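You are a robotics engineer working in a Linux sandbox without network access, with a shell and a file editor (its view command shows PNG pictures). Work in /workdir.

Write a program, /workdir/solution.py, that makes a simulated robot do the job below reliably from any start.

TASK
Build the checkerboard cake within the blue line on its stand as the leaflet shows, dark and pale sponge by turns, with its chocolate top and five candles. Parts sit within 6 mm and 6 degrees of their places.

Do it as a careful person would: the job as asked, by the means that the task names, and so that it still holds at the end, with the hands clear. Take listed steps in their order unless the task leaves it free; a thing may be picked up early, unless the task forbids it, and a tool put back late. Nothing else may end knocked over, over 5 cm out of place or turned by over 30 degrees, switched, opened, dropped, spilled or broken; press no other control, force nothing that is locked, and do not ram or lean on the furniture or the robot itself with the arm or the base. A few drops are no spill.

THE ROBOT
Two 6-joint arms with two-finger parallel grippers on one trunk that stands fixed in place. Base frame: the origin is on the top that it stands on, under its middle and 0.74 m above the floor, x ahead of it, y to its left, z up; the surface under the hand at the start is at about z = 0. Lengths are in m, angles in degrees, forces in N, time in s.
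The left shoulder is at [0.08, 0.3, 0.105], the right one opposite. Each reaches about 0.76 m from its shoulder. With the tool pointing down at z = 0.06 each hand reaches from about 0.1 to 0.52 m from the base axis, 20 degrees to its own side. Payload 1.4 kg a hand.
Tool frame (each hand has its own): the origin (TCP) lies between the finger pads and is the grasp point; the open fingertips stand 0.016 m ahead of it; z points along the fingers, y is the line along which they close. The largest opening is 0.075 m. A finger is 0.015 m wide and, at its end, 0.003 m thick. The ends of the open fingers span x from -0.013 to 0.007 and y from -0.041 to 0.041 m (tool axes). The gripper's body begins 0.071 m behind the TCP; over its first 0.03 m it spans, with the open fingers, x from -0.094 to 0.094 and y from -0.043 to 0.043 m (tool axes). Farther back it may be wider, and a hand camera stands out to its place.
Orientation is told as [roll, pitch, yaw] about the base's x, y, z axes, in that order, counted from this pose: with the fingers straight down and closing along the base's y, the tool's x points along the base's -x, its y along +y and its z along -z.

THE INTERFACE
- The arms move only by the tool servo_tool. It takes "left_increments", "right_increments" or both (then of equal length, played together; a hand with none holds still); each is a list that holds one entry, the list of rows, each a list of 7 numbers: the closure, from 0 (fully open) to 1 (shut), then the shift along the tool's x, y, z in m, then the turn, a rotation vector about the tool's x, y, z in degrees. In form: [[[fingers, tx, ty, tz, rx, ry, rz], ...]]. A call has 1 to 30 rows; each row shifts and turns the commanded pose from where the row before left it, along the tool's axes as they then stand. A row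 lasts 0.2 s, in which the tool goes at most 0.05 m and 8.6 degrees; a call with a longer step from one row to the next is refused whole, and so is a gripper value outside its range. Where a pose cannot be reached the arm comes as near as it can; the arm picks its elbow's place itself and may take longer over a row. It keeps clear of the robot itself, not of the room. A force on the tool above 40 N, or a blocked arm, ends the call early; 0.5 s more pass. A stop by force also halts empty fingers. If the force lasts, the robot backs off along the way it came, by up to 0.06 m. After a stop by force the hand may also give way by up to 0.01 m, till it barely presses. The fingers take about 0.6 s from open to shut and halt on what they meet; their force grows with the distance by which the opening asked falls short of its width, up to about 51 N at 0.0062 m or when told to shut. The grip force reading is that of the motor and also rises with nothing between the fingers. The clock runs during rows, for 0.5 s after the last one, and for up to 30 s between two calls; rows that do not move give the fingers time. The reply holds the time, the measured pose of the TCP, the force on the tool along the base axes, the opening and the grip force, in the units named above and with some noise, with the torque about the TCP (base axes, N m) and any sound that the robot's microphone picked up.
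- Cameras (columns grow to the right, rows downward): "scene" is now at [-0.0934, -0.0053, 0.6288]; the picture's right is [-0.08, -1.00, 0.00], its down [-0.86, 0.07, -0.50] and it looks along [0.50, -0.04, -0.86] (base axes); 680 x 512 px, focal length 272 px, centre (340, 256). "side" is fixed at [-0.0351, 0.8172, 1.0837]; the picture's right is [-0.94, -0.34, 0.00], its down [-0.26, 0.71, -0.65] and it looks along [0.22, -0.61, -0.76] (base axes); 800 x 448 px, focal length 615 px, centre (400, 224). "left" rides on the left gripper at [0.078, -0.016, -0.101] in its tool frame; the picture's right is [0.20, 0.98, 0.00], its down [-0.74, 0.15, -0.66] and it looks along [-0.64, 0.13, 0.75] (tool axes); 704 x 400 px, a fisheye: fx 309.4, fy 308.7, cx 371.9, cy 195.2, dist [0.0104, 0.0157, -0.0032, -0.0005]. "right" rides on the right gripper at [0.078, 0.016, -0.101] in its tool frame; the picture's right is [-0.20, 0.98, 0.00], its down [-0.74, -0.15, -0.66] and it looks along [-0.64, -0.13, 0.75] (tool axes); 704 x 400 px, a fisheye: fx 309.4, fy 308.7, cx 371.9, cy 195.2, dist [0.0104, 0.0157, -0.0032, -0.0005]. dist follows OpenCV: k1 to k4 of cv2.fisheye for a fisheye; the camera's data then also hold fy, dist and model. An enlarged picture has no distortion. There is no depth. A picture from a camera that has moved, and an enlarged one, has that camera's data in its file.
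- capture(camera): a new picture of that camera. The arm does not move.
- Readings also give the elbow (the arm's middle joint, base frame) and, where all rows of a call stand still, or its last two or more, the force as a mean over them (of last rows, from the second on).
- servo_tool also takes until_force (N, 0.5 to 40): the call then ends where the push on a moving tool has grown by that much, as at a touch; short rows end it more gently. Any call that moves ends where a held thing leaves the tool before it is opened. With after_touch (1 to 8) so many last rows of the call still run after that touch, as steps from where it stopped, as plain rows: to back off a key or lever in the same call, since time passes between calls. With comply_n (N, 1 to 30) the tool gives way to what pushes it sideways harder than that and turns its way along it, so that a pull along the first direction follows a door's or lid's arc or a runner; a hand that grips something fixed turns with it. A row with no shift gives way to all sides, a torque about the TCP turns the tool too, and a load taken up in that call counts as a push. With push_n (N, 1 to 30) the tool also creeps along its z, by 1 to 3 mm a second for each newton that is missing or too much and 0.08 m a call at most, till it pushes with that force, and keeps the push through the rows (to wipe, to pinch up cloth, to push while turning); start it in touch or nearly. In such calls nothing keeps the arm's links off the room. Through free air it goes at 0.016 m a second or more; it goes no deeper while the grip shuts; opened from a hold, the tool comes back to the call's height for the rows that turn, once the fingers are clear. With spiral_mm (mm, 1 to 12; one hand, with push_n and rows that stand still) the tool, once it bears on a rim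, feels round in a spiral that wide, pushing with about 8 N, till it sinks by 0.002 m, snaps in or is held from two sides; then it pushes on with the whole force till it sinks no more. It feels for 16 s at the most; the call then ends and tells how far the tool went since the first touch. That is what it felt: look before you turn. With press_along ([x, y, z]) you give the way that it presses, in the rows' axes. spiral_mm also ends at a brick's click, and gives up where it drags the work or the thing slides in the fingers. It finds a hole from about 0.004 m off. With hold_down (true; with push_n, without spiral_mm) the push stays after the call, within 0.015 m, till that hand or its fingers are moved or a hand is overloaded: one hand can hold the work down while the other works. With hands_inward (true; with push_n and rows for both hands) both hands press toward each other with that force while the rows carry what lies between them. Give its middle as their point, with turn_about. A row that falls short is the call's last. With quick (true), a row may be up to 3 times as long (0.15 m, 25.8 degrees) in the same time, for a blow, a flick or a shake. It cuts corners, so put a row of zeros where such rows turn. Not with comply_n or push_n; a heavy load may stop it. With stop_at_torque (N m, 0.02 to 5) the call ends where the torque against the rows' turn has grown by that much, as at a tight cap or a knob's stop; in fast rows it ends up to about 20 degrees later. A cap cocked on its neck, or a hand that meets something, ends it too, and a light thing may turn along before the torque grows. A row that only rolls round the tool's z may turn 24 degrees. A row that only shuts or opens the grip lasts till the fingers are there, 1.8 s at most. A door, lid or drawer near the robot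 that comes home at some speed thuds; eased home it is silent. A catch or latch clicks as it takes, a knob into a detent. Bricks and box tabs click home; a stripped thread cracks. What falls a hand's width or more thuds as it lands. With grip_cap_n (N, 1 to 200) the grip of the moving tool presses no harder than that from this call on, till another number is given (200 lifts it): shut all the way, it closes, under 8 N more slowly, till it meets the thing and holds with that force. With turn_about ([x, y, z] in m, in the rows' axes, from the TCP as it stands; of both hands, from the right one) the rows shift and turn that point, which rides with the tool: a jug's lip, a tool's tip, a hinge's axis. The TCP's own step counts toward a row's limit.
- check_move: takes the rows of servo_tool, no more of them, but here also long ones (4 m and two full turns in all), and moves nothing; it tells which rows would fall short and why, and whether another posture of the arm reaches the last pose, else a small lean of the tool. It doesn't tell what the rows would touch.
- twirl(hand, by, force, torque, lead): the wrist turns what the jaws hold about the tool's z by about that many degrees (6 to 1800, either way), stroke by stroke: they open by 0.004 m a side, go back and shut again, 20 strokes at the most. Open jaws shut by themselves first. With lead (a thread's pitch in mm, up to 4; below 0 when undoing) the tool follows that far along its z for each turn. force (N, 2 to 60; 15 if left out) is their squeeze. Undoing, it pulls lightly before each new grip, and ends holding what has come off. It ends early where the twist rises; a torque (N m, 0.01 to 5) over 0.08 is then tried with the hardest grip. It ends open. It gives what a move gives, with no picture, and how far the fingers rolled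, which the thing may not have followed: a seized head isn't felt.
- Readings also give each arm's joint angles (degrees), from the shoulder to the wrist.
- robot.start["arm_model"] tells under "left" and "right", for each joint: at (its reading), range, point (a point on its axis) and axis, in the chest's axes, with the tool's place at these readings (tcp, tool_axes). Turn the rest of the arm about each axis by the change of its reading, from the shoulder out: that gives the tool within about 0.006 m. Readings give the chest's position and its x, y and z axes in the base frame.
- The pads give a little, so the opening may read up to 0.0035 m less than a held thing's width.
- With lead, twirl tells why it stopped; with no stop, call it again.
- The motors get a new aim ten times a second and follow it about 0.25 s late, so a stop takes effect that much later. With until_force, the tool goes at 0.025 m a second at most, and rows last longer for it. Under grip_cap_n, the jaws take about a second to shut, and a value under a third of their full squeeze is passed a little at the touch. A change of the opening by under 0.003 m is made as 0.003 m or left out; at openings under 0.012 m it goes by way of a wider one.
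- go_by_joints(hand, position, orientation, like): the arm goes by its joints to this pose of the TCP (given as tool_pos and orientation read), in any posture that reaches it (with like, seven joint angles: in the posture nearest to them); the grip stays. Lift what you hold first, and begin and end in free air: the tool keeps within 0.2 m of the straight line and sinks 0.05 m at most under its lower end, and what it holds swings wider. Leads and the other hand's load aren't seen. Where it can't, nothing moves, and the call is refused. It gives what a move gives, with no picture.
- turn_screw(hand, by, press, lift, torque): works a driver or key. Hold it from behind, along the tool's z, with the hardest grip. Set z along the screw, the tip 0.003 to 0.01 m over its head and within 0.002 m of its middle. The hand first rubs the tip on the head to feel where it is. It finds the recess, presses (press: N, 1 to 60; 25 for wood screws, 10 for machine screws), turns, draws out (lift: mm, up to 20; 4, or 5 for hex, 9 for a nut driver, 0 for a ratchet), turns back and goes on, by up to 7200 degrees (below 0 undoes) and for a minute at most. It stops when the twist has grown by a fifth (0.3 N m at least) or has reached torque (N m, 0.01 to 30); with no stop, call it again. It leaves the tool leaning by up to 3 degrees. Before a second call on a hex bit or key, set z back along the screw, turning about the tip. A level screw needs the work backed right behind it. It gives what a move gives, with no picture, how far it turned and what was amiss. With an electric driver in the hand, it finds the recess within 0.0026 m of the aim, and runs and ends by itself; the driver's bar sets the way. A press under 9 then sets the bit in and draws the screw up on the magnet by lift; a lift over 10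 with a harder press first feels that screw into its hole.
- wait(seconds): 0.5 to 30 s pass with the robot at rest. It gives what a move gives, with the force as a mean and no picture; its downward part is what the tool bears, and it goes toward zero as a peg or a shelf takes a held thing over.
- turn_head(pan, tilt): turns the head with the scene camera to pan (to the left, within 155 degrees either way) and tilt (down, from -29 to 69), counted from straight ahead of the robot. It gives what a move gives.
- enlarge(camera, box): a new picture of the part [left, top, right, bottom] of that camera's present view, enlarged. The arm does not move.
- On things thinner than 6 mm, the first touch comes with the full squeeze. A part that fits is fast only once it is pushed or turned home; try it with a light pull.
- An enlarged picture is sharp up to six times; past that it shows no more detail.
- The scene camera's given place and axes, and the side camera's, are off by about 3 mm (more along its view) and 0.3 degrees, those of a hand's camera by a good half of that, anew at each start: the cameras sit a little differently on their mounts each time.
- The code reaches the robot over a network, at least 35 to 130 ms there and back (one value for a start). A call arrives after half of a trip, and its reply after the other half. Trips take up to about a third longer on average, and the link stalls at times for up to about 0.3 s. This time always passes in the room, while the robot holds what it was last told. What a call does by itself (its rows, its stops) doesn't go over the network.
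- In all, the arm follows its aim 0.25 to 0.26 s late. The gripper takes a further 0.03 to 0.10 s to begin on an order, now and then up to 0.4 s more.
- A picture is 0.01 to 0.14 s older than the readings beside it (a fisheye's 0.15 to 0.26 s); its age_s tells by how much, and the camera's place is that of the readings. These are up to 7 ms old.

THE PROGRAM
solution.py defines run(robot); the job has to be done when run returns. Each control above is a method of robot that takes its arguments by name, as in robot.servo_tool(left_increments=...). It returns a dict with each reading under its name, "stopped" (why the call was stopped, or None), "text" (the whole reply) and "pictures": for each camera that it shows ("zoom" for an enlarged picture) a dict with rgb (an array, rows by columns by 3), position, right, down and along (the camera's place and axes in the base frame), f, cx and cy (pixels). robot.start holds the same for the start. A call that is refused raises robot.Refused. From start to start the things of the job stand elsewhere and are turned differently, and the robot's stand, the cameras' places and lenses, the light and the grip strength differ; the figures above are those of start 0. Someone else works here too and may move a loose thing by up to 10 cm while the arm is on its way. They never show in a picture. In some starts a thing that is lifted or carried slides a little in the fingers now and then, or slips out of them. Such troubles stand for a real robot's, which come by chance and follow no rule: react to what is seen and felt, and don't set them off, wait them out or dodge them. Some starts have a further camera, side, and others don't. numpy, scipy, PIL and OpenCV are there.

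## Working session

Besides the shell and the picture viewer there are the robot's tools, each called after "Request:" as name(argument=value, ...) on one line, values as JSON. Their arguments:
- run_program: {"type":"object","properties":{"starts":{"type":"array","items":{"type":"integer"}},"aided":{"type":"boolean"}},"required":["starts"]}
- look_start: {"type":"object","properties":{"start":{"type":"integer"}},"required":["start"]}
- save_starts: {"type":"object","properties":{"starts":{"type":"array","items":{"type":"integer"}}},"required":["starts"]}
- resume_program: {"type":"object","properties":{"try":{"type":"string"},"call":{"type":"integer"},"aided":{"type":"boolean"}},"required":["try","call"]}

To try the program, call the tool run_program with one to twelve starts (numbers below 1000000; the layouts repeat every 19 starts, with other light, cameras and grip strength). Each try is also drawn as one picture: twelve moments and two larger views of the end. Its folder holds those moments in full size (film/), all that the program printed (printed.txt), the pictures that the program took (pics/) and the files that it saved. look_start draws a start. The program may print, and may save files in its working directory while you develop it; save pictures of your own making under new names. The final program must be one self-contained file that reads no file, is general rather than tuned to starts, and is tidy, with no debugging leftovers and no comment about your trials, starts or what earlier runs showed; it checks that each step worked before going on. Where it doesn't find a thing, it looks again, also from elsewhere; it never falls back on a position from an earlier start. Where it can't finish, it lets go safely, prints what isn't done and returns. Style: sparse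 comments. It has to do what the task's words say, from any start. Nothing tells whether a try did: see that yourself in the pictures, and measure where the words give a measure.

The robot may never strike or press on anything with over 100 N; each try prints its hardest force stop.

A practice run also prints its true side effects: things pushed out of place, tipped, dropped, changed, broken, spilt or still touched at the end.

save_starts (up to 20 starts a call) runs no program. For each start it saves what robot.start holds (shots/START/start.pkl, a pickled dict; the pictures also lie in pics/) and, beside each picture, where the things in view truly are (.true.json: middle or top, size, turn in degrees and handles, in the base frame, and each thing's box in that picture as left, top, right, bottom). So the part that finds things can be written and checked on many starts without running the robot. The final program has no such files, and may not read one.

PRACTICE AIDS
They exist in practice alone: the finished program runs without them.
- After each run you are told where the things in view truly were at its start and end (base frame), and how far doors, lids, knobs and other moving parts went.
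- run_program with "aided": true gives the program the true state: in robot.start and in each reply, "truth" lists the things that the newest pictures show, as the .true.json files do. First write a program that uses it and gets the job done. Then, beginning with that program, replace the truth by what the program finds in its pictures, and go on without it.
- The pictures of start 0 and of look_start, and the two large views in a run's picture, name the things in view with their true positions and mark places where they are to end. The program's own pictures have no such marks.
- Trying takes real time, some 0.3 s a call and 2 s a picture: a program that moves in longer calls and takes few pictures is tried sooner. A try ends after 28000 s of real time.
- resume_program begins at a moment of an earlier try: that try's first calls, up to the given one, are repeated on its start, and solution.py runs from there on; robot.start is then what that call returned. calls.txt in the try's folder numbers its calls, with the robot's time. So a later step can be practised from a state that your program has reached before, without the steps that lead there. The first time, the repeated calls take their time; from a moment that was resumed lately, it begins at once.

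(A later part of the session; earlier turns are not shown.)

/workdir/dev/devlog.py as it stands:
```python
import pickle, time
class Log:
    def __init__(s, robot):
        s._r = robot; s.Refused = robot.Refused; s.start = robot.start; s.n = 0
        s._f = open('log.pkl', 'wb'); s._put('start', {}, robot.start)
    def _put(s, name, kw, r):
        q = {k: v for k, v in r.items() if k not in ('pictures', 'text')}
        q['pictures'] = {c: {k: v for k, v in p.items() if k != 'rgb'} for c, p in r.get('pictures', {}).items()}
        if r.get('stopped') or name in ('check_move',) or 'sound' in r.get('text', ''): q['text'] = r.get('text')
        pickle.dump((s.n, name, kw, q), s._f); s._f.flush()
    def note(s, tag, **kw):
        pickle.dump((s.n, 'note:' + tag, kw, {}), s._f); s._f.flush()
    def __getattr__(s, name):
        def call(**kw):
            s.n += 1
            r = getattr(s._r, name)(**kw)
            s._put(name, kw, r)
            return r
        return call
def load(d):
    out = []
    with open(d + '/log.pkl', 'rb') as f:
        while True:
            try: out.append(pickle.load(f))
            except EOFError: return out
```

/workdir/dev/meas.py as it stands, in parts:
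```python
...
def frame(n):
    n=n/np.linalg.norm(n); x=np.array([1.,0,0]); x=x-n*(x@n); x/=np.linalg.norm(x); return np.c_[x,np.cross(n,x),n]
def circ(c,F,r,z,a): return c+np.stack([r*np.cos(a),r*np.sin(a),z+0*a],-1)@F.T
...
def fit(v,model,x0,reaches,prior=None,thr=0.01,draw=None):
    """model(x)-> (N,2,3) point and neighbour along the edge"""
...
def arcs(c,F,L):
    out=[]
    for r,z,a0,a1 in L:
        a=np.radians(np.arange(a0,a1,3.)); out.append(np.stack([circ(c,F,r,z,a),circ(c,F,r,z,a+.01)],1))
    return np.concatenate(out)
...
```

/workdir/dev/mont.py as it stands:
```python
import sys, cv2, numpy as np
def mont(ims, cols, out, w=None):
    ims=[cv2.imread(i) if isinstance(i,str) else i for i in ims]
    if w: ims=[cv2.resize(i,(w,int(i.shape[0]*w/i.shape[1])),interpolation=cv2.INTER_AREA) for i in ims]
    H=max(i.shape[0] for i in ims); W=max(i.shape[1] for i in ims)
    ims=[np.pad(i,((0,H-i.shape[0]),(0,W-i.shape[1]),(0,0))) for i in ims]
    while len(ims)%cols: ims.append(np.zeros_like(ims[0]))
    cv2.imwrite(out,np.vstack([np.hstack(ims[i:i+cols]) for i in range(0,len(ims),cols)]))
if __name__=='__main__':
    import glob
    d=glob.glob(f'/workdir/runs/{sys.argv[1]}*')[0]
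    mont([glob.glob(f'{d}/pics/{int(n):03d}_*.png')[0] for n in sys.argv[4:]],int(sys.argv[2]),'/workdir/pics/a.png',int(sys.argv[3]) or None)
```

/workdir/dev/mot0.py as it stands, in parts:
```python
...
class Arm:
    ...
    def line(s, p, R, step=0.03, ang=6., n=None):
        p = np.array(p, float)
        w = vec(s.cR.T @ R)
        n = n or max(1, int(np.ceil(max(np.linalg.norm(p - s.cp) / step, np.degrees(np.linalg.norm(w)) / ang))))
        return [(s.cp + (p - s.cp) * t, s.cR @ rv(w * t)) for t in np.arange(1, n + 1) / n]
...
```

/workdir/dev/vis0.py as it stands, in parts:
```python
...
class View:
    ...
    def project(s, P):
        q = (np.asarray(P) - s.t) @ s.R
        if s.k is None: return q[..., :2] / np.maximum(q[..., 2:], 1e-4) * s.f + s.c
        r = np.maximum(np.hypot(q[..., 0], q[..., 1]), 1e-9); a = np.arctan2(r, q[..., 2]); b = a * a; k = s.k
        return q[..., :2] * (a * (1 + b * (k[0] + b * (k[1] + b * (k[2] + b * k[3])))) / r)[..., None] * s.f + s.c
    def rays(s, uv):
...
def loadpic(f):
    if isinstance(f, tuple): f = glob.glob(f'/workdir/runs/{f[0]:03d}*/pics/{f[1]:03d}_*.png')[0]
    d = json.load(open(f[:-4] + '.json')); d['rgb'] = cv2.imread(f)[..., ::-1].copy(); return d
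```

View /workdir/pics/a.png

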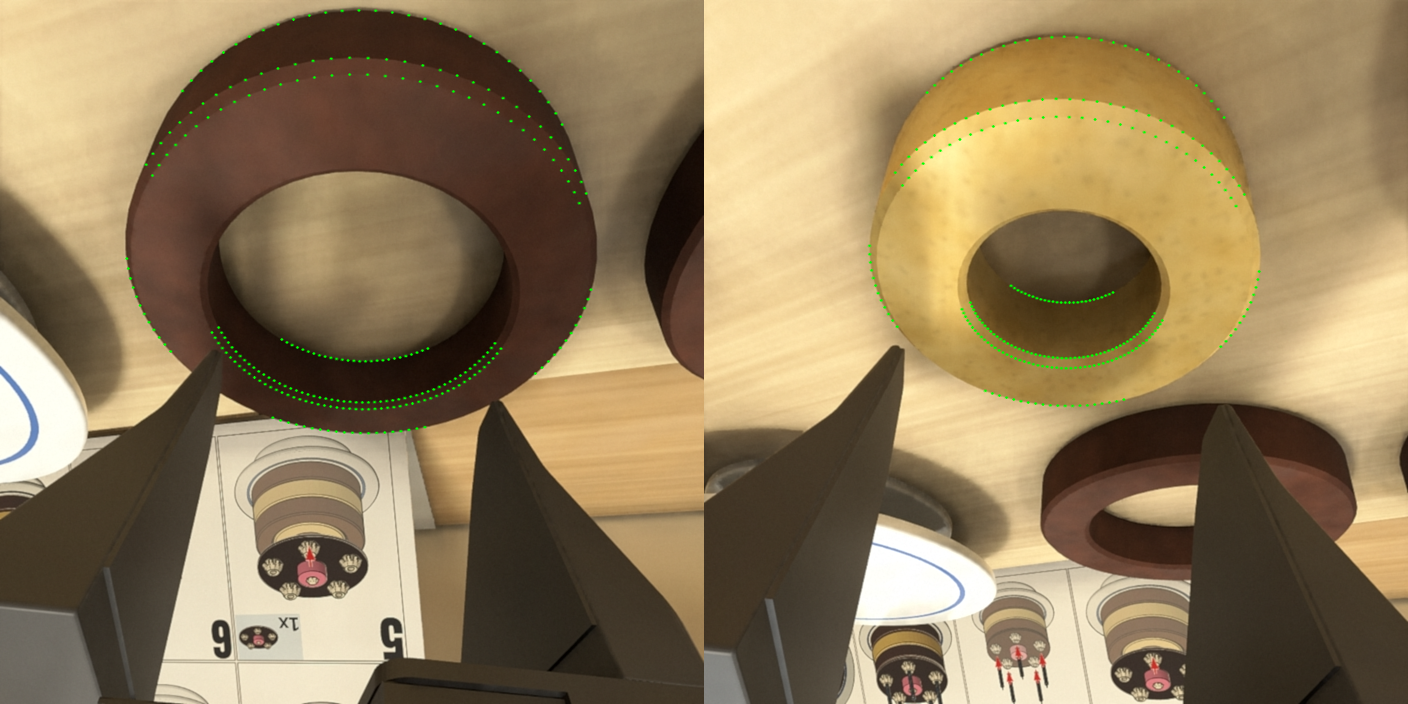

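```bash
cd /workdir/dev; cat > meas2.py <<'EOF'
from meas import *
import devlog
L=devlog.load('../runs/005_start0')
caps=[]; last=None
for n,name,kw,r in L:
    if name=='servo_tool': last=r
    if name in('capture','enlarge'): caps.append((kw,last))
files=sorted(glob.glob('../runs/005_start0/pics/*.png'))[4:]
S=np.array([.417,-.07,.054]); ims=[]; out=[]
for f,(kw,r) in list(zip(files,caps))[:33]:
    v=View(loadpic(f)); p=np.array(r['right_tool_pos']); R=ori(r['right_orientation'])
    I=v.img; m=(I[...,2]>I[...,0]+25); ys,xs=np.nonzero(m); d=v.rays(np.c_[xs,ys])
    def T(x,P): return (P-p-x[:3])@rv(x[3:6])+p      # true world -> read frame
    def back(x):
        Rr=rv(x[3:6]); t=Rr@(v.t-p)+p+x[:3]; dd=d@Rr.T; P=t+dd*((.054-t[2])/dd[:,2])[:,None]; return np.hypot(*(P-S)[:,:2].T)-.0767
    ok=abs(back(np.zeros(6)))<.02
    x=least_squares(lambda x:np.r_[back(x)[ok]*1e3,x[3:]*5,x[:3]*10],np.zeros(6),loss='cauchy',x_scale=.01).x
    def model(x,full=True):
        P=[arcs(S,np.eye(3),[(.0755,0,0,360),(.078,0,0,360)])] if not full else [arcs(S,np.eye(3),[(x[6],0,0,360),(x[7],0,0,360)])]
        for c,Rr in (((.452,.125),.072),((.292,.13),.0475),((.479,-.214),.0234),((.397,-.253),.0234),((.29,.29),.072),((.454,.29),.072)):
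            c=np.r_[c,.014]; az=np.degrees(np.arctan2(*(v.t-c)[1::-1]))
            P.append(arcs(c,np.eye(3),[(Rr,.002,az-60,az+60),(Rr-.002,.026,az+120,az+240)])[::2])
        return T(x,np.concatenate(P))
    x,e,im=fit(v,model,[*x,.0755,.078],[8,5,3,2,1.5],prior=lambda x:[(x[6]-.0755)*1e3,(x[7]-.078)*1e3],thr=.03)
    print(f[-13:-10],p*1e3,r['right_orientation'],'dp',x[:3]*1e3,'dR',np.degrees(x[3:6]),x[6:]*1e3,'%.2f'%e); ims.append(im)
    out.append((p,R,x,r['right_joint angles']))
import pickle; pickle.dump(out,open('disc.pkl','wb'))
mont(ims[1:24:4],2,'../pics/a.png')
EOF
python3 meas2.py
```

```text
004 [410.7 -81.7 142.4] [-0.2, -15.3, 29.6] dp [  6.36 -12.24  -4.3 ] dR [-2.88  2.54  2.17] [75.24 77.9 ] 0.20
007 [409.5 -80.1 140.6] [0.1, -14.8, 30.1] dp [  5.36 -10.58  -3.43] dR [-2.91  2.78  2.51] [75.22 77.86] 0.21
009 [409.8 -79.7  97.4] [0.0, -14.2, 30.2] dp [  5.11 -10.81  -3.7 ] dR [-3.03  3.17  2.35] [75.38 78.03] 0.18
011 [409.2 -79.4  99.1] [0.0, -14.7, 30.1] dp [  5.31 -10.54  -3.64] dR [-3.    3.04  2.32] [75.42 78.06] 0.18
013 [410.4 -79.3  75.9] [0.1, -15.0, 30.0] dp [  5.05 -10.14  -2.18] dR [-3.06  3.02  2.47] [75.48 78.17] 0.18
016 [410.9 -79.8  75.8] [0.0, -15.1, 29.7] dp [ 4.24 -9.4  -3.94] dR [-3.09  3.05  2.64] [75.6  78.31] 0.18
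018 [409.9 -78.4  98.3] [0.0, -24.8, 29.9] dp [  4.77 -11.13  -5.86] dR [-3.46  3.21  2.19] [75.5  78.17] 0.22
020 [409.  -78.8 100.5] [-0.2, -25.0, 30.2] dp [  5.34 -10.98  -6.36] dR [-3.39  2.87  2.25] [75.53 78.2 ] 0.22
022 [409.9 -81.1 137.1] [-0.1, -24.9, 30.0] dp [ 4.57 -8.58 -7.4 ] dR [-3.38  2.46  2.41] [75.25 77.94] 0.20
025 [410.1 -80.1 139.4] [0.0, -24.8, 30.0] dp [ 5.   -9.8  -6.39] dR [-3.35  2.52  2.29] [75.23 77.92] 0.23
027 [409.4 -80.  195.8] [0.0, -29.5, 30.1] dp [-11.52 -17.34  -9.79] dR [-1.57 -2.37  0.15] [76.63 76.64] 0.54
029 [410.4 -80.9 200.3] [0.0, -30.1, 29.8] dp [ 28.69 -14.61 -48.91] dR [ 1.46 -1.38  3.89] [71.67 73.76] 1.02
031 [380.7 -20.1 142.5] [0.1, -25.2, 34.9] dp [  8.14 -12.82  -6.52] dR [-3.74  2.08  2.13] [75.01 77.67] 0.24
034 [380.1 -19.3 139.1] [0.1, -24.9, 35.0] dp [  7.68 -11.83  -6.73] dR [-3.89  2.21  2.25] [75.02 77.67] 0.27
036 [ 438.7 -129.1  137.7] [0.1, -24.7, 24.8] dp [ 2.52 -5.75 -6.38] dR [-3.16  2.72  2.59] [75.12 77.81] 0.21
038 [ 440.3 -129.3  138.4] [0.0, -24.9, 25.1] dp [ 3.65 -8.19 -6.58] dR [-2.9   2.78  2.25] [75.1  77.82] 0.21
041 [410.8 -79.9 139.9] [0.5, -25.2, 0.0] dp [ 10.3  -19.8  -11.09] dR [-0.24  3.09  0.7 ] [73.92 76.18] 0.58
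043 [410.2 -79.3 138.7] [-0.2, -25.0, 0.0] dp [  4.61 -17.83  -1.12] dR [-1.5   4.4   3.23] [78.22 80.71] 0.37
045 [410.5 -79.5 140.4] [0.0, -25.1, 59.8] dp [ 4.07 -5.96 -5.53] dR [-3.05  2.01  1.66] [75.2  77.95] 0.21
048 [409.8 -79.3 140. ] [-0.2, -25.0, 60.2] dp [ 5.39 -7.77 -5.71] dR [-2.97  2.28  2.12] [75.24 77.98] 0.22
050 [ 352.7 -119.1  128.9] [0.3, -9.9, 30.2] dp [  90.14   42.07 -156.48] dR [ 3.1  -1.56  0.58] [75.67 77.86] 1.21
052 [ 350.3 -118.8  130.3] [0.0, -9.9, 30.0] dp [ 5.57 -9.57 -2.45] dR [-2.8   3.09  2.55] [75.24 77.81] 0.19
055 [ 300.2 -149.8  149. ] [0.0, -14.8, 29.9] dp [ 154.43   58.58 -171.21] dR [-1.33 -1.27  0.18] [77.12 78.02] 1.34
057 [ 299.6 -149.6  149.3] [0.1, -14.8, 30.0] dp [ 228.56   33.   -120.44] dR [  0.91 -25.1   -2.99] [76.14 77.34] 0.98
059 [409.9 -80.4 141. ] [0.2, -15.5, 30.1] dp [ 4.46 -9.51 -4.05] dR [-2.9   2.57  2.62] [75.24 77.87] 0.20
062 [410.  -79.7 140.2] [0.0, -15.1, 29.9] dp [ 5.02 -9.4  -3.91] dR [-2.96  2.76  2.61] [75.24 77.89] 0.20
064 [410.1 -76.2 140.6] [0.1, -15.2, 30.1] dp [  5.87 -10.93  -3.85] dR [-2.98  2.74  2.38] [75.23 77.88] 0.20
066 [409.1 -82.8 135.8] [0.0, -14.3, 30.1] dp [ 5.03 -8.08 -3.22] dR [-2.91  2.75  2.68] [75.27 77.9 ] 0.21
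068 [410.1 -77.5 140.1] [0.1, -15.1, 30.0] dp [  5.77 -11.13  -3.85] dR [-3.    2.76  2.4 ] [75.26 77.89] 0.22
070 [413.5 -78.2 139.8] [0.0, -15.2, 30.0] dp [ 4.69 -9.1  -3.9 ] dR [-3.02  2.77  2.63] [75.23 77.85] 0.20
072 [406.  -80.1 135.9] [0.0, -14.2, 30.1] dp [  6.49 -10.33  -4.41] dR [-2.95  2.87  2.38] [75.26 77.87] 0.22
074 [409.9 -78.8 134.7] [0.1, -15.0, 30.0] dp [  5.07 -10.09  -3.75] dR [-3.02  2.81  2.52] [75.25 77.89] 0.20
077 [410.2 -79.9 145.9] [0.1, -15.2, 29.9] dp [ 5.27 -8.85 -4.72] dR [-2.98  2.65  2.57] [75.22 77.86] 0.19
```

```bash
cd /workdir/dev; cat > an2.py <<'EOF'
from meas import *
import pickle
D=[d for i,d in enumerate(pickle.load(open('disc.pkl','rb'))) if i not in (10,11,16,17,20,22,23)]
A=[]
for p,R,x,j in D:
    q=ik('right',p,R); qt=ik('right',p+x[:3],rv(x[3:6])@R); print(q,qt-q)
def res(d):
    o=[]
    for p,R,x,j in D:
        pp,RR=fk('right',ik('right',p,R)+d); o.append(np.r_[(pp-p-x[:3])*1e3,np.degrees(vec(RR@(rv(x[3:6])@R).T))*4])
    return np.array(o)
o=least_squares(lambda d:res(d).ravel(),np.zeros(6)); print(o.x,res(o.x).mean(0),res(o.x).std(0))
EOF
python3 an2.py
```

```text
[31.99 28.13 64.65 71.94 -0.83 -2.31] [-1.4   3.92 -5.21  4.88 -0.28  3.74]
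[32.14 28.57 64.37 72.26 -0.42 -1.97] [-1.16  4.31 -6.02  5.58 -0.18  3.81]
[32.19 28.22 74.73 62.86 -0.49 -1.93] [-1.19  4.29 -5.83  5.79 -0.16  3.66]
[32.28 27.61 75.28 62.42 -0.55 -2.11] [-1.18  4.19 -5.69  5.62 -0.17  3.63]
[32.17 27.73 80.4  56.88 -0.46 -2.09] [-1.09  4.05 -5.83  5.92 -0.2   3.7 ]
[32.11 27.68 80.51 56.72 -0.63 -2.33] [-0.94  4.03 -5.4   5.55 -0.2   3.72]
[32.54 18.09 90.45 46.69 -1.11 -2.39] [-1.34  3.85 -4.81  5.46  0.2   3.74]
[32.63 17.65 90.57 46.81 -1.22 -2.2 ] [-1.34  3.66 -4.36  4.85  0.15  3.83]
[32.23 17.59 82.31 55.22 -1.04 -2.03] [-0.89  3.54 -3.87  4.14 -0.16  3.66]
[32.3  17.89 81.37 55.96 -0.96 -2.09] [-1.09  3.54 -4.13  4.43 -0.09  3.71]
[41.56 20.53 77.19 57.22 -2.73 -6.03] [-1.66  3.39 -4.06  4.5   0.13  4.07]
[41.68 20.77 77.56 56.91 -2.71 -6.06] [-1.49  3.66 -4.43  4.8   0.07  4.03]
[24.21 18.43 81.02 55.86  0.35  0.54] [-0.31  3.67 -4.33  4.44 -0.51  3.36]
[24.1  18.57 80.72 55.82  0.42  0.91] [-0.79  3.63 -4.24  4.34 -0.22  3.4 ]
[30.07 19.51 78.7  59.66 12.14 27.35] [-0.43  3.64 -4.52  4.67 -0.82  2.58]
[30.21 19.41 78.91 59.59 12.02 27.59] [-0.86  3.98 -4.99  5.16 -0.34  3.37]
[31.89 15.92 84.26 69.93 -0.32 -1.86] [-1.23  3.95 -4.49  4.61 -0.27  3.85]
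[32.04 27.81 65.48 71.21 -0.32 -1.87] [-0.95  3.92 -5.25  5.02 -0.25  3.74]
[32.19 28.37 64.78 71.76 -0.6  -2.21] [-0.98  4.34 -5.97  5.48 -0.23  3.74]
[32.56 28.81 64.04 71.96 -0.54 -2.37] [-1.22  4.36 -6.05  5.55 -0.23  3.75]
[31.88 28.44 65.64 71.63 -0.44 -1.73] [-0.83  4.53 -6.36  5.67 -0.27  3.64]
[32.4  28.71 64.3  71.9  -0.53 -2.32] [-1.23  4.33 -5.99  5.54 -0.24  3.78]
[32.11 29.27 63.52 72.01 -0.55 -2.04] [-0.9   4.44 -6.2   5.65 -0.28  3.69]
[32.43 28.24 65.91 71.66 -0.57 -2.26] [-1.22  4.59 -6.17  5.53 -0.21  3.73]
[32.26 28.33 66.11 70.57 -0.49 -2.19] [-1.06  4.31 -5.94  5.57 -0.25  3.73]
[32.12 28.58 63.16 73.07 -0.48 -2.14] [-0.91  4.41 -5.91  5.28 -0.31  3.65]
[-1.06  3.87 -4.95  4.99 -0.21  3.66] [-0.29 -0.13 -0.13  0.09 -0.16 -0.03] [1.39 1.78 1.4  0.42 0.84 0.71]
```

```bash
cd /workdir/dev; python3 - <<'EOF'
import cv2
from mont import mont
ims=[]
for n in (81,85):
    im=cv2.imread(f'../runs/005_start0/pics/{n:03d}_zoom.png')
    for k in range(0,704,100):
        cv2.line(im,(k,0),(k,8),(0,255,0)); cv2.line(im,(0,k),(8,k),(0,255,0))
    ims.append(im)
mont(ims,2,'../pics/a.png')
EOF
```

```text
(no output)
```

View /workdir/pics/a.png

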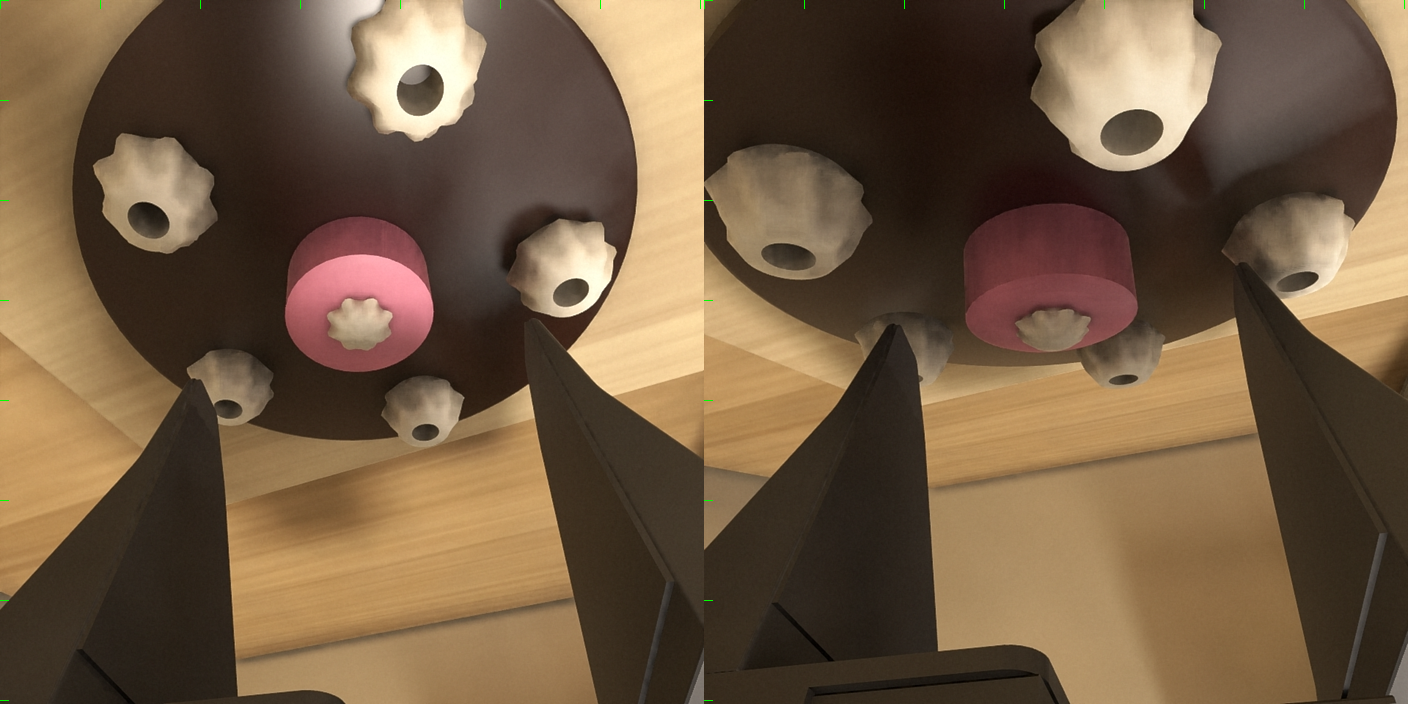

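```bash
cd /workdir/dev; cat > meas3.py <<'EOF'
from meas import *
views=[View(loadpic((5,81))),View(loadpic((5,85)))]
H=[[(420,90),(571,292),(425,432),(227,409),(148,220)],[(1131-704,132),(1300-704,282),(1123-704,380),None,(788-704,256)]]
K=[(359,313),(1051-704,315)]
ang=np.radians([144,72,0,-72,-144])
def pose(x): return x[:3],frame(np.array([x[3],x[4],1]))@rv([0,0,x[5]])
ims=[]
for v,h,k in zip(views,H,K):
    def r(x):
        c,F=pose(x); uv=v.project(circ(c,F,.052,.017,ang)); return np.concatenate([uv[i]-h[i] for i in range(5) if h[i]]+[v.project(c+F[:,2]*.018)-k])
    o=least_squares(r,[.44,-.39,.014,0,0,0]); print(o.x,o.fun)
    x0=o.x; az=np.degrees(np.arctan2(*(v.t-x0[:3])[1::-1])-x0[5])
    def m(x):
        c,F=pose(x); pr,hz,hr,kr,kz,dz=x[6:]
        P=[arcs(c,F,[(.073,dz,az+60,az+110),(.073,dz,az-110,az-60),(.073,dz,az+165,az+190),(kr,kz,0,360),(kr,dz,az-60,az+60)])]
        for i in range(5):
            if h[i]: P.append(arcs(circ(c,F,pr,0,ang[i]),F,[(hr,hz,0,360)])[::3])
        return np.concatenate(P)
    x,e,im=fit(v,m,[*x0,.052,.017,.0045,.016,.018,.004],[10,8,5,3,2,1.5],prior=lambda x:[(x[-1]-.004)*1e3],thr=.005); print(x*1e3,e); ims.append(im)
v=View(loadpic((5,91)))
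cv2.imwrite('../pics/b.png',v.rgb[...,::-1])
mont(ims,2,'../pics/a.png',600)
EOF
python3 meas3.py
```

```text
[ 0.44 -0.4   0.03 -0.07  0.01 -0.04] [ 0.02 -0.51 -0.38 -0.41  0.1  -0.46  0.18 -0.46  0.19 -0.47 -0.09  2.42]
[ 443.45 -401.26   23.48  -71.85    9.97  -40.35   52.77   17.64    4.24   18.66   19.59    4.  ] 0.11202698517948236
[ 0.44 -0.4   0.03 -0.08 -0.01 -0.03] [ 0.35  0.04 -1.25  0.45  1.25  0.3  -0.71  0.23  0.69 -1.04]
[ 439.89 -400.71   27.65  -81.57   -3.08  -34.28   52.3    17.66    4.24   18.45   19.59    4.  ] 0.1498246031456362
```

View /workdir/pics/a.png

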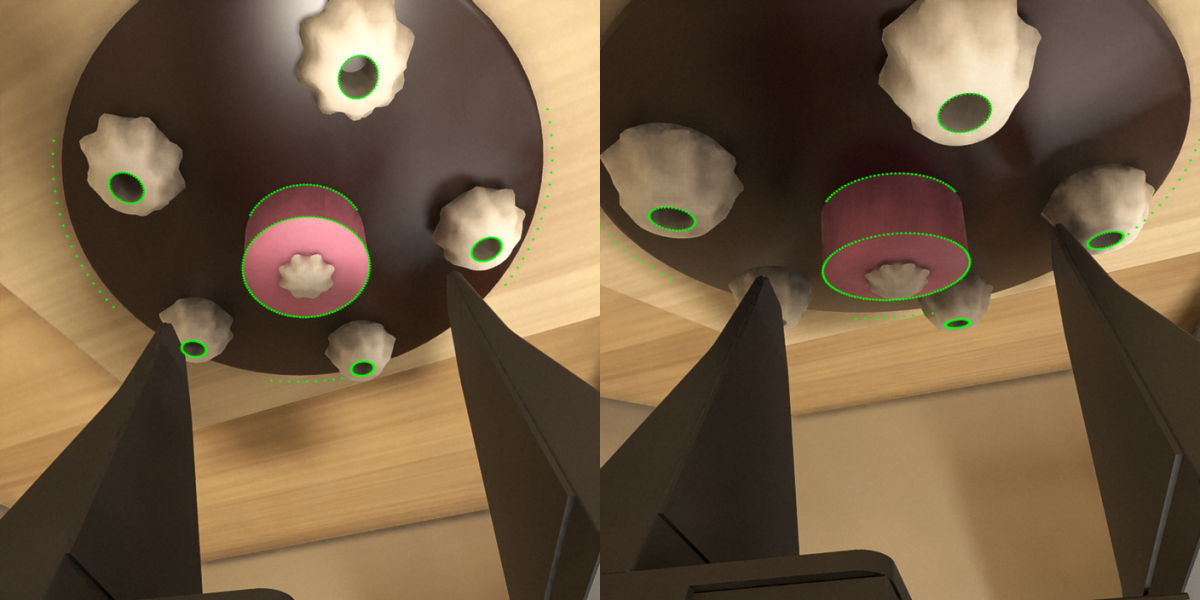

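```bash
cd /workdir/dev; sed -i 's/\.052,\.017/.0545,.0178/g; s/\.0045,\.016,\.018/.0044,.0193,.020/; s/\*\.018)/*.020)/' meas3.py; python3 meas3.py
cat > meas4.py <<'EOF'
from meas import *
v=View(loadpic((5,91)))
def m(x):
    c=x[:3]; F=frame(np.array([x[3],x[4],1])); r=x[5]
    P=[]
    for k,hs in ((0,(-.05,-.003)),(1,(-.05,-.012))):
        cc=c+k*.045*(F@np.array([np.sin(x[6]),np.cos(x[6]),0]))
        d=F.T@(v.t-cc); az=np.arctan2(d[1],d[0]); da=np.arccos(r/np.hypot(*d[:2]))
        z=np.linspace(*hs,40)
        for s in(1,-1): P.append(np.stack([circ(cc,F,r,z,az+s*da+0*z),circ(cc,F,r,z+.001,az+s*da+0*z)],1))
        az=np.degrees(az)
        if k==0: P.append(arcs(cc,F,[(r,0,az+100,az+165),(r,0,az-165,az-100)]))
        P.append(arcs(cc,F,[(x[8],x[7],az-100,az-55),(x[8],x[7],az+55,az+100)]))
    return np.concatenate(P)
top=np.array([(1218-1120),470])*704/560; foot=np.array([[(1226-1120),166],[(1466-1120),293]])*704/560
def r(x):
    F=frame(np.array([x[3],x[4],1])); c=x[:3]
    return np.r_[v.project(c)-top,v.project(c-.055*F[:,2])-foot[0],v.project(c-.055*F[:,2]+.045*F@[np.sin(x[5]),np.cos(x[5]),0])-foot[1],(x[3:5]-[-.06,-.04])*100]
o=least_squares(r,[.244,-.125,.083,0,0,0]); print(o.x,o.fun)
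x,e,im=fit(v,m,[*o.x[:5],.0038,o.x[5],-.055,.0043],[10,6,4,3,2],prior=lambda x:(x[3:5]-[-.06,-.04])*20); print(x*1e3,e)
d=v.rays(np.array([1217-1120,531])*704/560); F=frame(np.array([x[3],x[4],1]))
print('wick',np.linalg.lstsq(np.c_[d,-F[:,2]],x[:3]-v.t,rcond=None)[0])
cv2.imwrite('../pics/b.png',im)
EOF
python3 meas4.py; python3 -c "
from mont import mont; mont(['../pics/b.png'],1,'../pics/b.png',600)"
```

```text
[ 0.45 -0.4   0.02 -0.07  0.01 -0.04] [-0.11 -0.97 -0.68 -0.92  0.02 -0.84  0.27 -0.87  0.48 -1.    0.03  4.8 ]
[ 447.31 -402.84   18.56  -71.84    9.43  -40.13   54.86   18.18    4.41   19.4    20.22    4.  ] 0.10947109511296449
[ 0.44 -0.4   0.03 -0.08 -0.01 -0.03] [ 0.18 -0.13 -1.37 -0.25  1.17 -1.14 -0.57 -0.94  0.97  2.48]
[ 446.51 -403.45   23.88  -81.34   -3.16  -34.27   55.37   18.46    4.49   19.54   20.52    4.  ] 0.16706786418854191
[ 0.23 -0.16  0.09 -0.06 -0.08  0.04] [ 0.46  0.31 -0.25 -0.1  -0.37 -0.33 -0.02 -3.9 ]Traceback (most recent call last):
  File "/workdir/dev/meas4.py", line 20, in <module>
    x,e,im=fit(v,m,[*o.x[:5],.0038,o.x[5],-.055,.0043],[10,6,4,3,2],prior=lambda x:(x[3:5]-[-.06,-.04])*20); print(x*1e3,e)
           ~~~^^^^^^^^^^^^^^^^^^^^^^^^^^^^^^^^^^^^^^^^^^^^^^^^^^^^^^^^^^^^^^^^^^^^^^^^^^^^^^^^^^^^^^^^^^^^^
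  File "/workdir/dev/meas.py", line 30, in fit
    o=least_squares(f,x,loss='cauchy',f_scale=max(.3,reach/5),x_scale='jac',diff_step=None); x=o.x
    return func(*args, **kwargs)
    vector_fun = VectorFunction(
        fun_wrapped,
    ...<6 lines>...
        workers=workers
    )
    self.J, dct = approx_derivative(
                  ~~~~~~~~~~~~~~~~~^
        self.fun_wrapped, self.x, f0=self.f, **finite_diff_options
        ^^^^^^^^^^^^^^^^^^^^^^^^^^^^^^^^^^^^^^^^^^^^^^^^^^^^^^^^^^
    )
    ^
    J, _nfev = _dense_difference(fun_wrapped, x0, f0, h,
               ~~~~~~~~~~~~~~~~~^^^^^^^^^^^^^^^^^^^^^^^^
                             use_one_sided, method,
                             ^^^^^^^^^^^^^^^^^^^^^^
                             mf)
                             ^^^
    df = [f_eval - f0 for f_eval in f_evals]
                                    ^^^^^^^
    f = np.atleast_1d(self.fun(x, *self.args, **self.kwargs))
                      ~~~~~~~~^^^^^^^^^^^^^^^^^^^^^^^^^^^^^^
    return np.atleast_1d(self.fun(x))
                         ~~~~~~~~^^^
    return self.f(x, *self.args, **self.kwargs)
           ~~~~~~^^^^^^^^^^^^^^^^^^^^^^^^^^^^^^
  File "/workdir/dev/meas.py", line 28, in f
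    r=((v.project(model(x)[:,0])-tgt)*nr).sum(1)[ok]
        ~~~~~~~~~~~~~~~~~~~~~~~~^~~~
ValueError: operands could not be broadcast together with shapes (265,2) (264,2) 
```

View /workdir/pics/b.png

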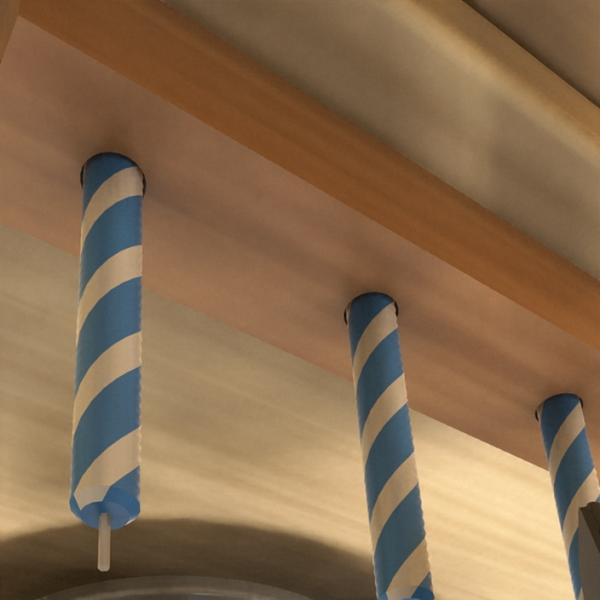

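```bash
cd /workdir/dev; sed -i 's/np.radians(np.arange(a0,a1,3.))/np.radians(np.linspace(a0,a1,int(round((a1-a0)\/3+.1)),endpoint=False))/' meas.py; python3 meas4.py 2>&1 | tail -5;  python3 - <<'EOF'
import cv2
from mont import mont
im=cv2.imread('../pics/b.png'); 
a=cv2.imread('../runs/005_start0/pics/104_zoom.png')[300:620,250:570]
mont([im,cv2.resize(a,(704,704),interpolation=cv2.INTER_CUBIC)],2,'../pics/b.png',600)
EOF
```

```text
[ 0.23 -0.16  0.09 -0.06 -0.08  0.04] [ 0.46  0.31 -0.25 -0.1  -0.37 -0.33 -0.02 -3.9 ]
[ 234.87 -156.53   94.51  -33.9   -69.11    3.84   37.29  -54.71    4.06] 0.5214982402183559
wick [0.11 0.01]
```

View /workdir/pics/b.png

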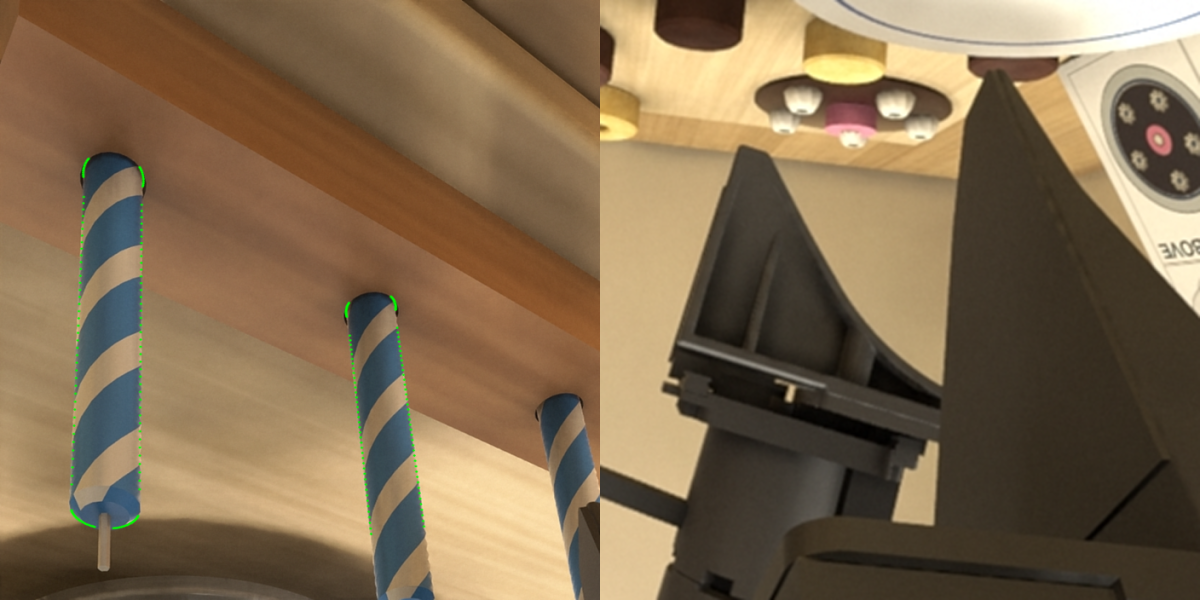

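```bash
cd /workdir/dev; python3 - <<'EOF'
from meas import *
import pickle
d=pickle.load(open('../shots/0/start.pkl','rb'))
a=View(d['pictures']['scene']); b=View(d['pictures']['side']); z=View(loadpic((2,1)))
def tri(*obs):
    A=0;B=0
    for v,uv in obs:
        r=v.rays(np.array(uv,float)); M=np.eye(3)-np.outer(r,r); A=A+M; B=B+M@v.t
    P=np.linalg.solve(A,B); return P*1e3,[v.project(P)-uv for v,uv in obs]
def on(v,uv,h): r=v.rays(np.array(uv,float)); return (v.t+r*(h-v.t[2])/r[2])*1e3
print('leaflet top L',tri((z,(28,42)),(b,(160,146))),'top R',tri((z,(625,27)),(b,(274,35))))
print('foot',on(z,(84,481),0),on(z,(585,457),0))
print('sill corner',tri((a,(457,63)),(b,(303,12))))
print('table', on(a,(652,365),0),on(a,(58,414),0),on(a,(331,362),0))
print('board',on(a,(180,285),.014),on(a,(196,190),.014),on(a,(475,172),.014),on(a,(420,271),.014))
v=View(loadpic((2,6))); print('rack',[on(v,u,.028) for u in ((133,400),(135,443),(531,420),(527,378))],on(v,(137,461),.014))
# finger outline
import devlog
ims=[]
FING=[(0.016,-.008,.003,.003),(0.0,-.014,.006,.007),(-.03,-.033,.008,.018),(-.056,-.062,.009,.031),(-.075,-.085,.01,.031)]
for n,w in ((78,.0749),(84,.0381),(89,.008)):
    v=View(loadpic((3,n))); im=v.rgb[...,::-1].copy()
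    p=np.array([.408,-.2958,.1116]) if n==78 else np.array([.4105,-.2959,.111]); R=ori([.45,4.5 if n==78 else 4.3,-.2])
    if n==78: print('cam in tool',R.T@(v.t-p),R.T@v.R)
    for s in (1,-1):
        P=np.array([[[x,s*(w/2+y),zz] for x,y in ((x0,0),(x1,0),(x1,t),(x0,t))] for zz,x0,x1,t in FING])
        uv=np.int32(v.project(p+P@R.T)*16)
        for k in range(4): cv2.polylines(im,[uv[:,k].copy()],False,(0,255,0),1,cv2.LINE_AA,4)
        for u in uv: cv2.polylines(im,[u],True,(0,255,255),1,cv2.LINE_AA,4)
    ims.append(im[100:,150:620])
mont(ims,3,'../pics/a.png')
EOF
```

```text
leaflet top L (array([722.35, 123.34, 256.61]), [array([-0.  ,  0.01]), array([-0., -0.])]) top R (array([ 684.54, -292.54,  267.21]), [array([-0.88,  1.44]), array([-0.04, -0.41])])
foot [555.96 126.42   0.  ] [ 550.08 -299.88    0.  ]
sill corner (array([ 638.35, -361.27,  289.54]), [array([ 1.96, -2.87]), array([0.16, 2.93])])
table [ -57.03 -688.13    0.  ] [-49.47 555.71   0.  ] [4.68 5.43 0.  ]
board [210.41 364.29  14.  ] [527.52 383.13  14.  ] [ 535.06 -488.78   14.  ] [ 201.23 -233.48   14.  ]
rack [array([259.52,  28.93,  28.  ]), array([232.63,  28.79,  28.  ]), array([ 229.62, -186.61,   28.  ]), array([ 256.19, -189.54,   28.  ])] [228.98  28.9   14.  ]
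cam in tool [ 0.08  0.02 -0.1 ] [[-0.2  -0.74 -0.64]
 [ 0.98 -0.15 -0.13]
 [-0.   -0.66  0.75]]
```

View /workdir/pics/a.png

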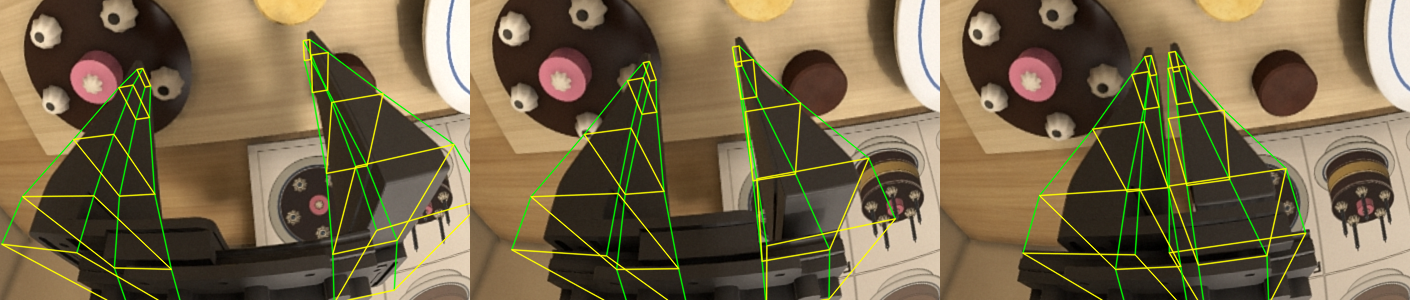

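```bash
cd /workdir/dev; cat > col2.py <<'EOF'
from meas import *
import pickle
def ramp(x,a,b): return np.clip((x-a)/(b-a),0,1)
def woodref(rgb):
    I=rgb.astype(np.float32)+4; a=np.log(I[...,0]/I[...,1]); b=np.log(I[...,1]/I[...,2])
    m=(I[...,1]>120)&(I[...,0]<245)&(b>.15)&(b<.5)&(a>0)&(a<.4)
    return np.median(I[m],0)
def classes(rgb,ref):
    I=cv2.GaussianBlur(rgb.astype(np.float32),(0,0),1.0)
    g=np.array([190,160,118.])/ref; I=I*(g/g[1]).astype(np.float32)
    lab=cv2.cvtColor(I/255,cv2.COLOR_RGB2Lab); L,A,B=cv2.split(lab)
    a=np.log((I[...,0]+6)/(I[...,1]+6)); b=np.log((I[...,1]+6)/(I[...,2]+6))
    dark=ramp(a-.55*b,.10,.19)*ramp(L,48,40)*ramp(b,-.02,.08)
    pale=ramp((B-.9*A)/(L+45),.255,.32)
    blue=ramp(-B,2,10)*ramp(-a,.0,.12)
    pink=ramp(A-1.2*B,8,16)
    out=np.zeros_like(rgb); out[:]=rgb.mean(2,keepdims=True)*.35
    for m,c in((dark,(0,0,255)),(pale,(0,255,255)),(blue,(255,120,0)),(pink,(255,0,255))):
        out=(out*(1-m[...,None])+m[...,None]*c).astype(np.uint8)
    return out
if __name__=='__main__':
    ims=[]
    for s,c in ((3,'right'),(4,'left'),(9,'right'),(13,'right'),(15,'right'),(17,'left')):
        r=pickle.load(open(f'../shots/{s}/start.pkl','rb'))['pictures'][c]['rgb']; ref=woodref(r); print(s,c,ref)
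        ims+=[r[...,::-1],classes(r,ref)]
    for n,m in((98,0),(4,0),(85,0),(6,1)):
        r=loadpic((2 if m else 5,n))['rgb']; ref=woodref(loadpic(f'../runs/005_start0/pics/000_{"scene" if m else "left" if n==98 else "right"}.png')['rgb']); 
        r=cv2.resize(r,(500,500))[:400] if not m else r[:400]
        r=np.pad(r,((0,0),(0,704-r.shape[1]),(0,0)))
        ims+=[r[...,::-1],classes(r,ref)]
    mont(ims,4,'../pics/a.png',440)
EOF
python3 col2.py
```

```text
3 right [182. 147. 104.]
4 left [172. 142. 102.]
9 right [172. 146. 106.]
13 right [189. 155. 114.]
15 right [202. 168. 123.]
17 left [165. 145. 119.]
```

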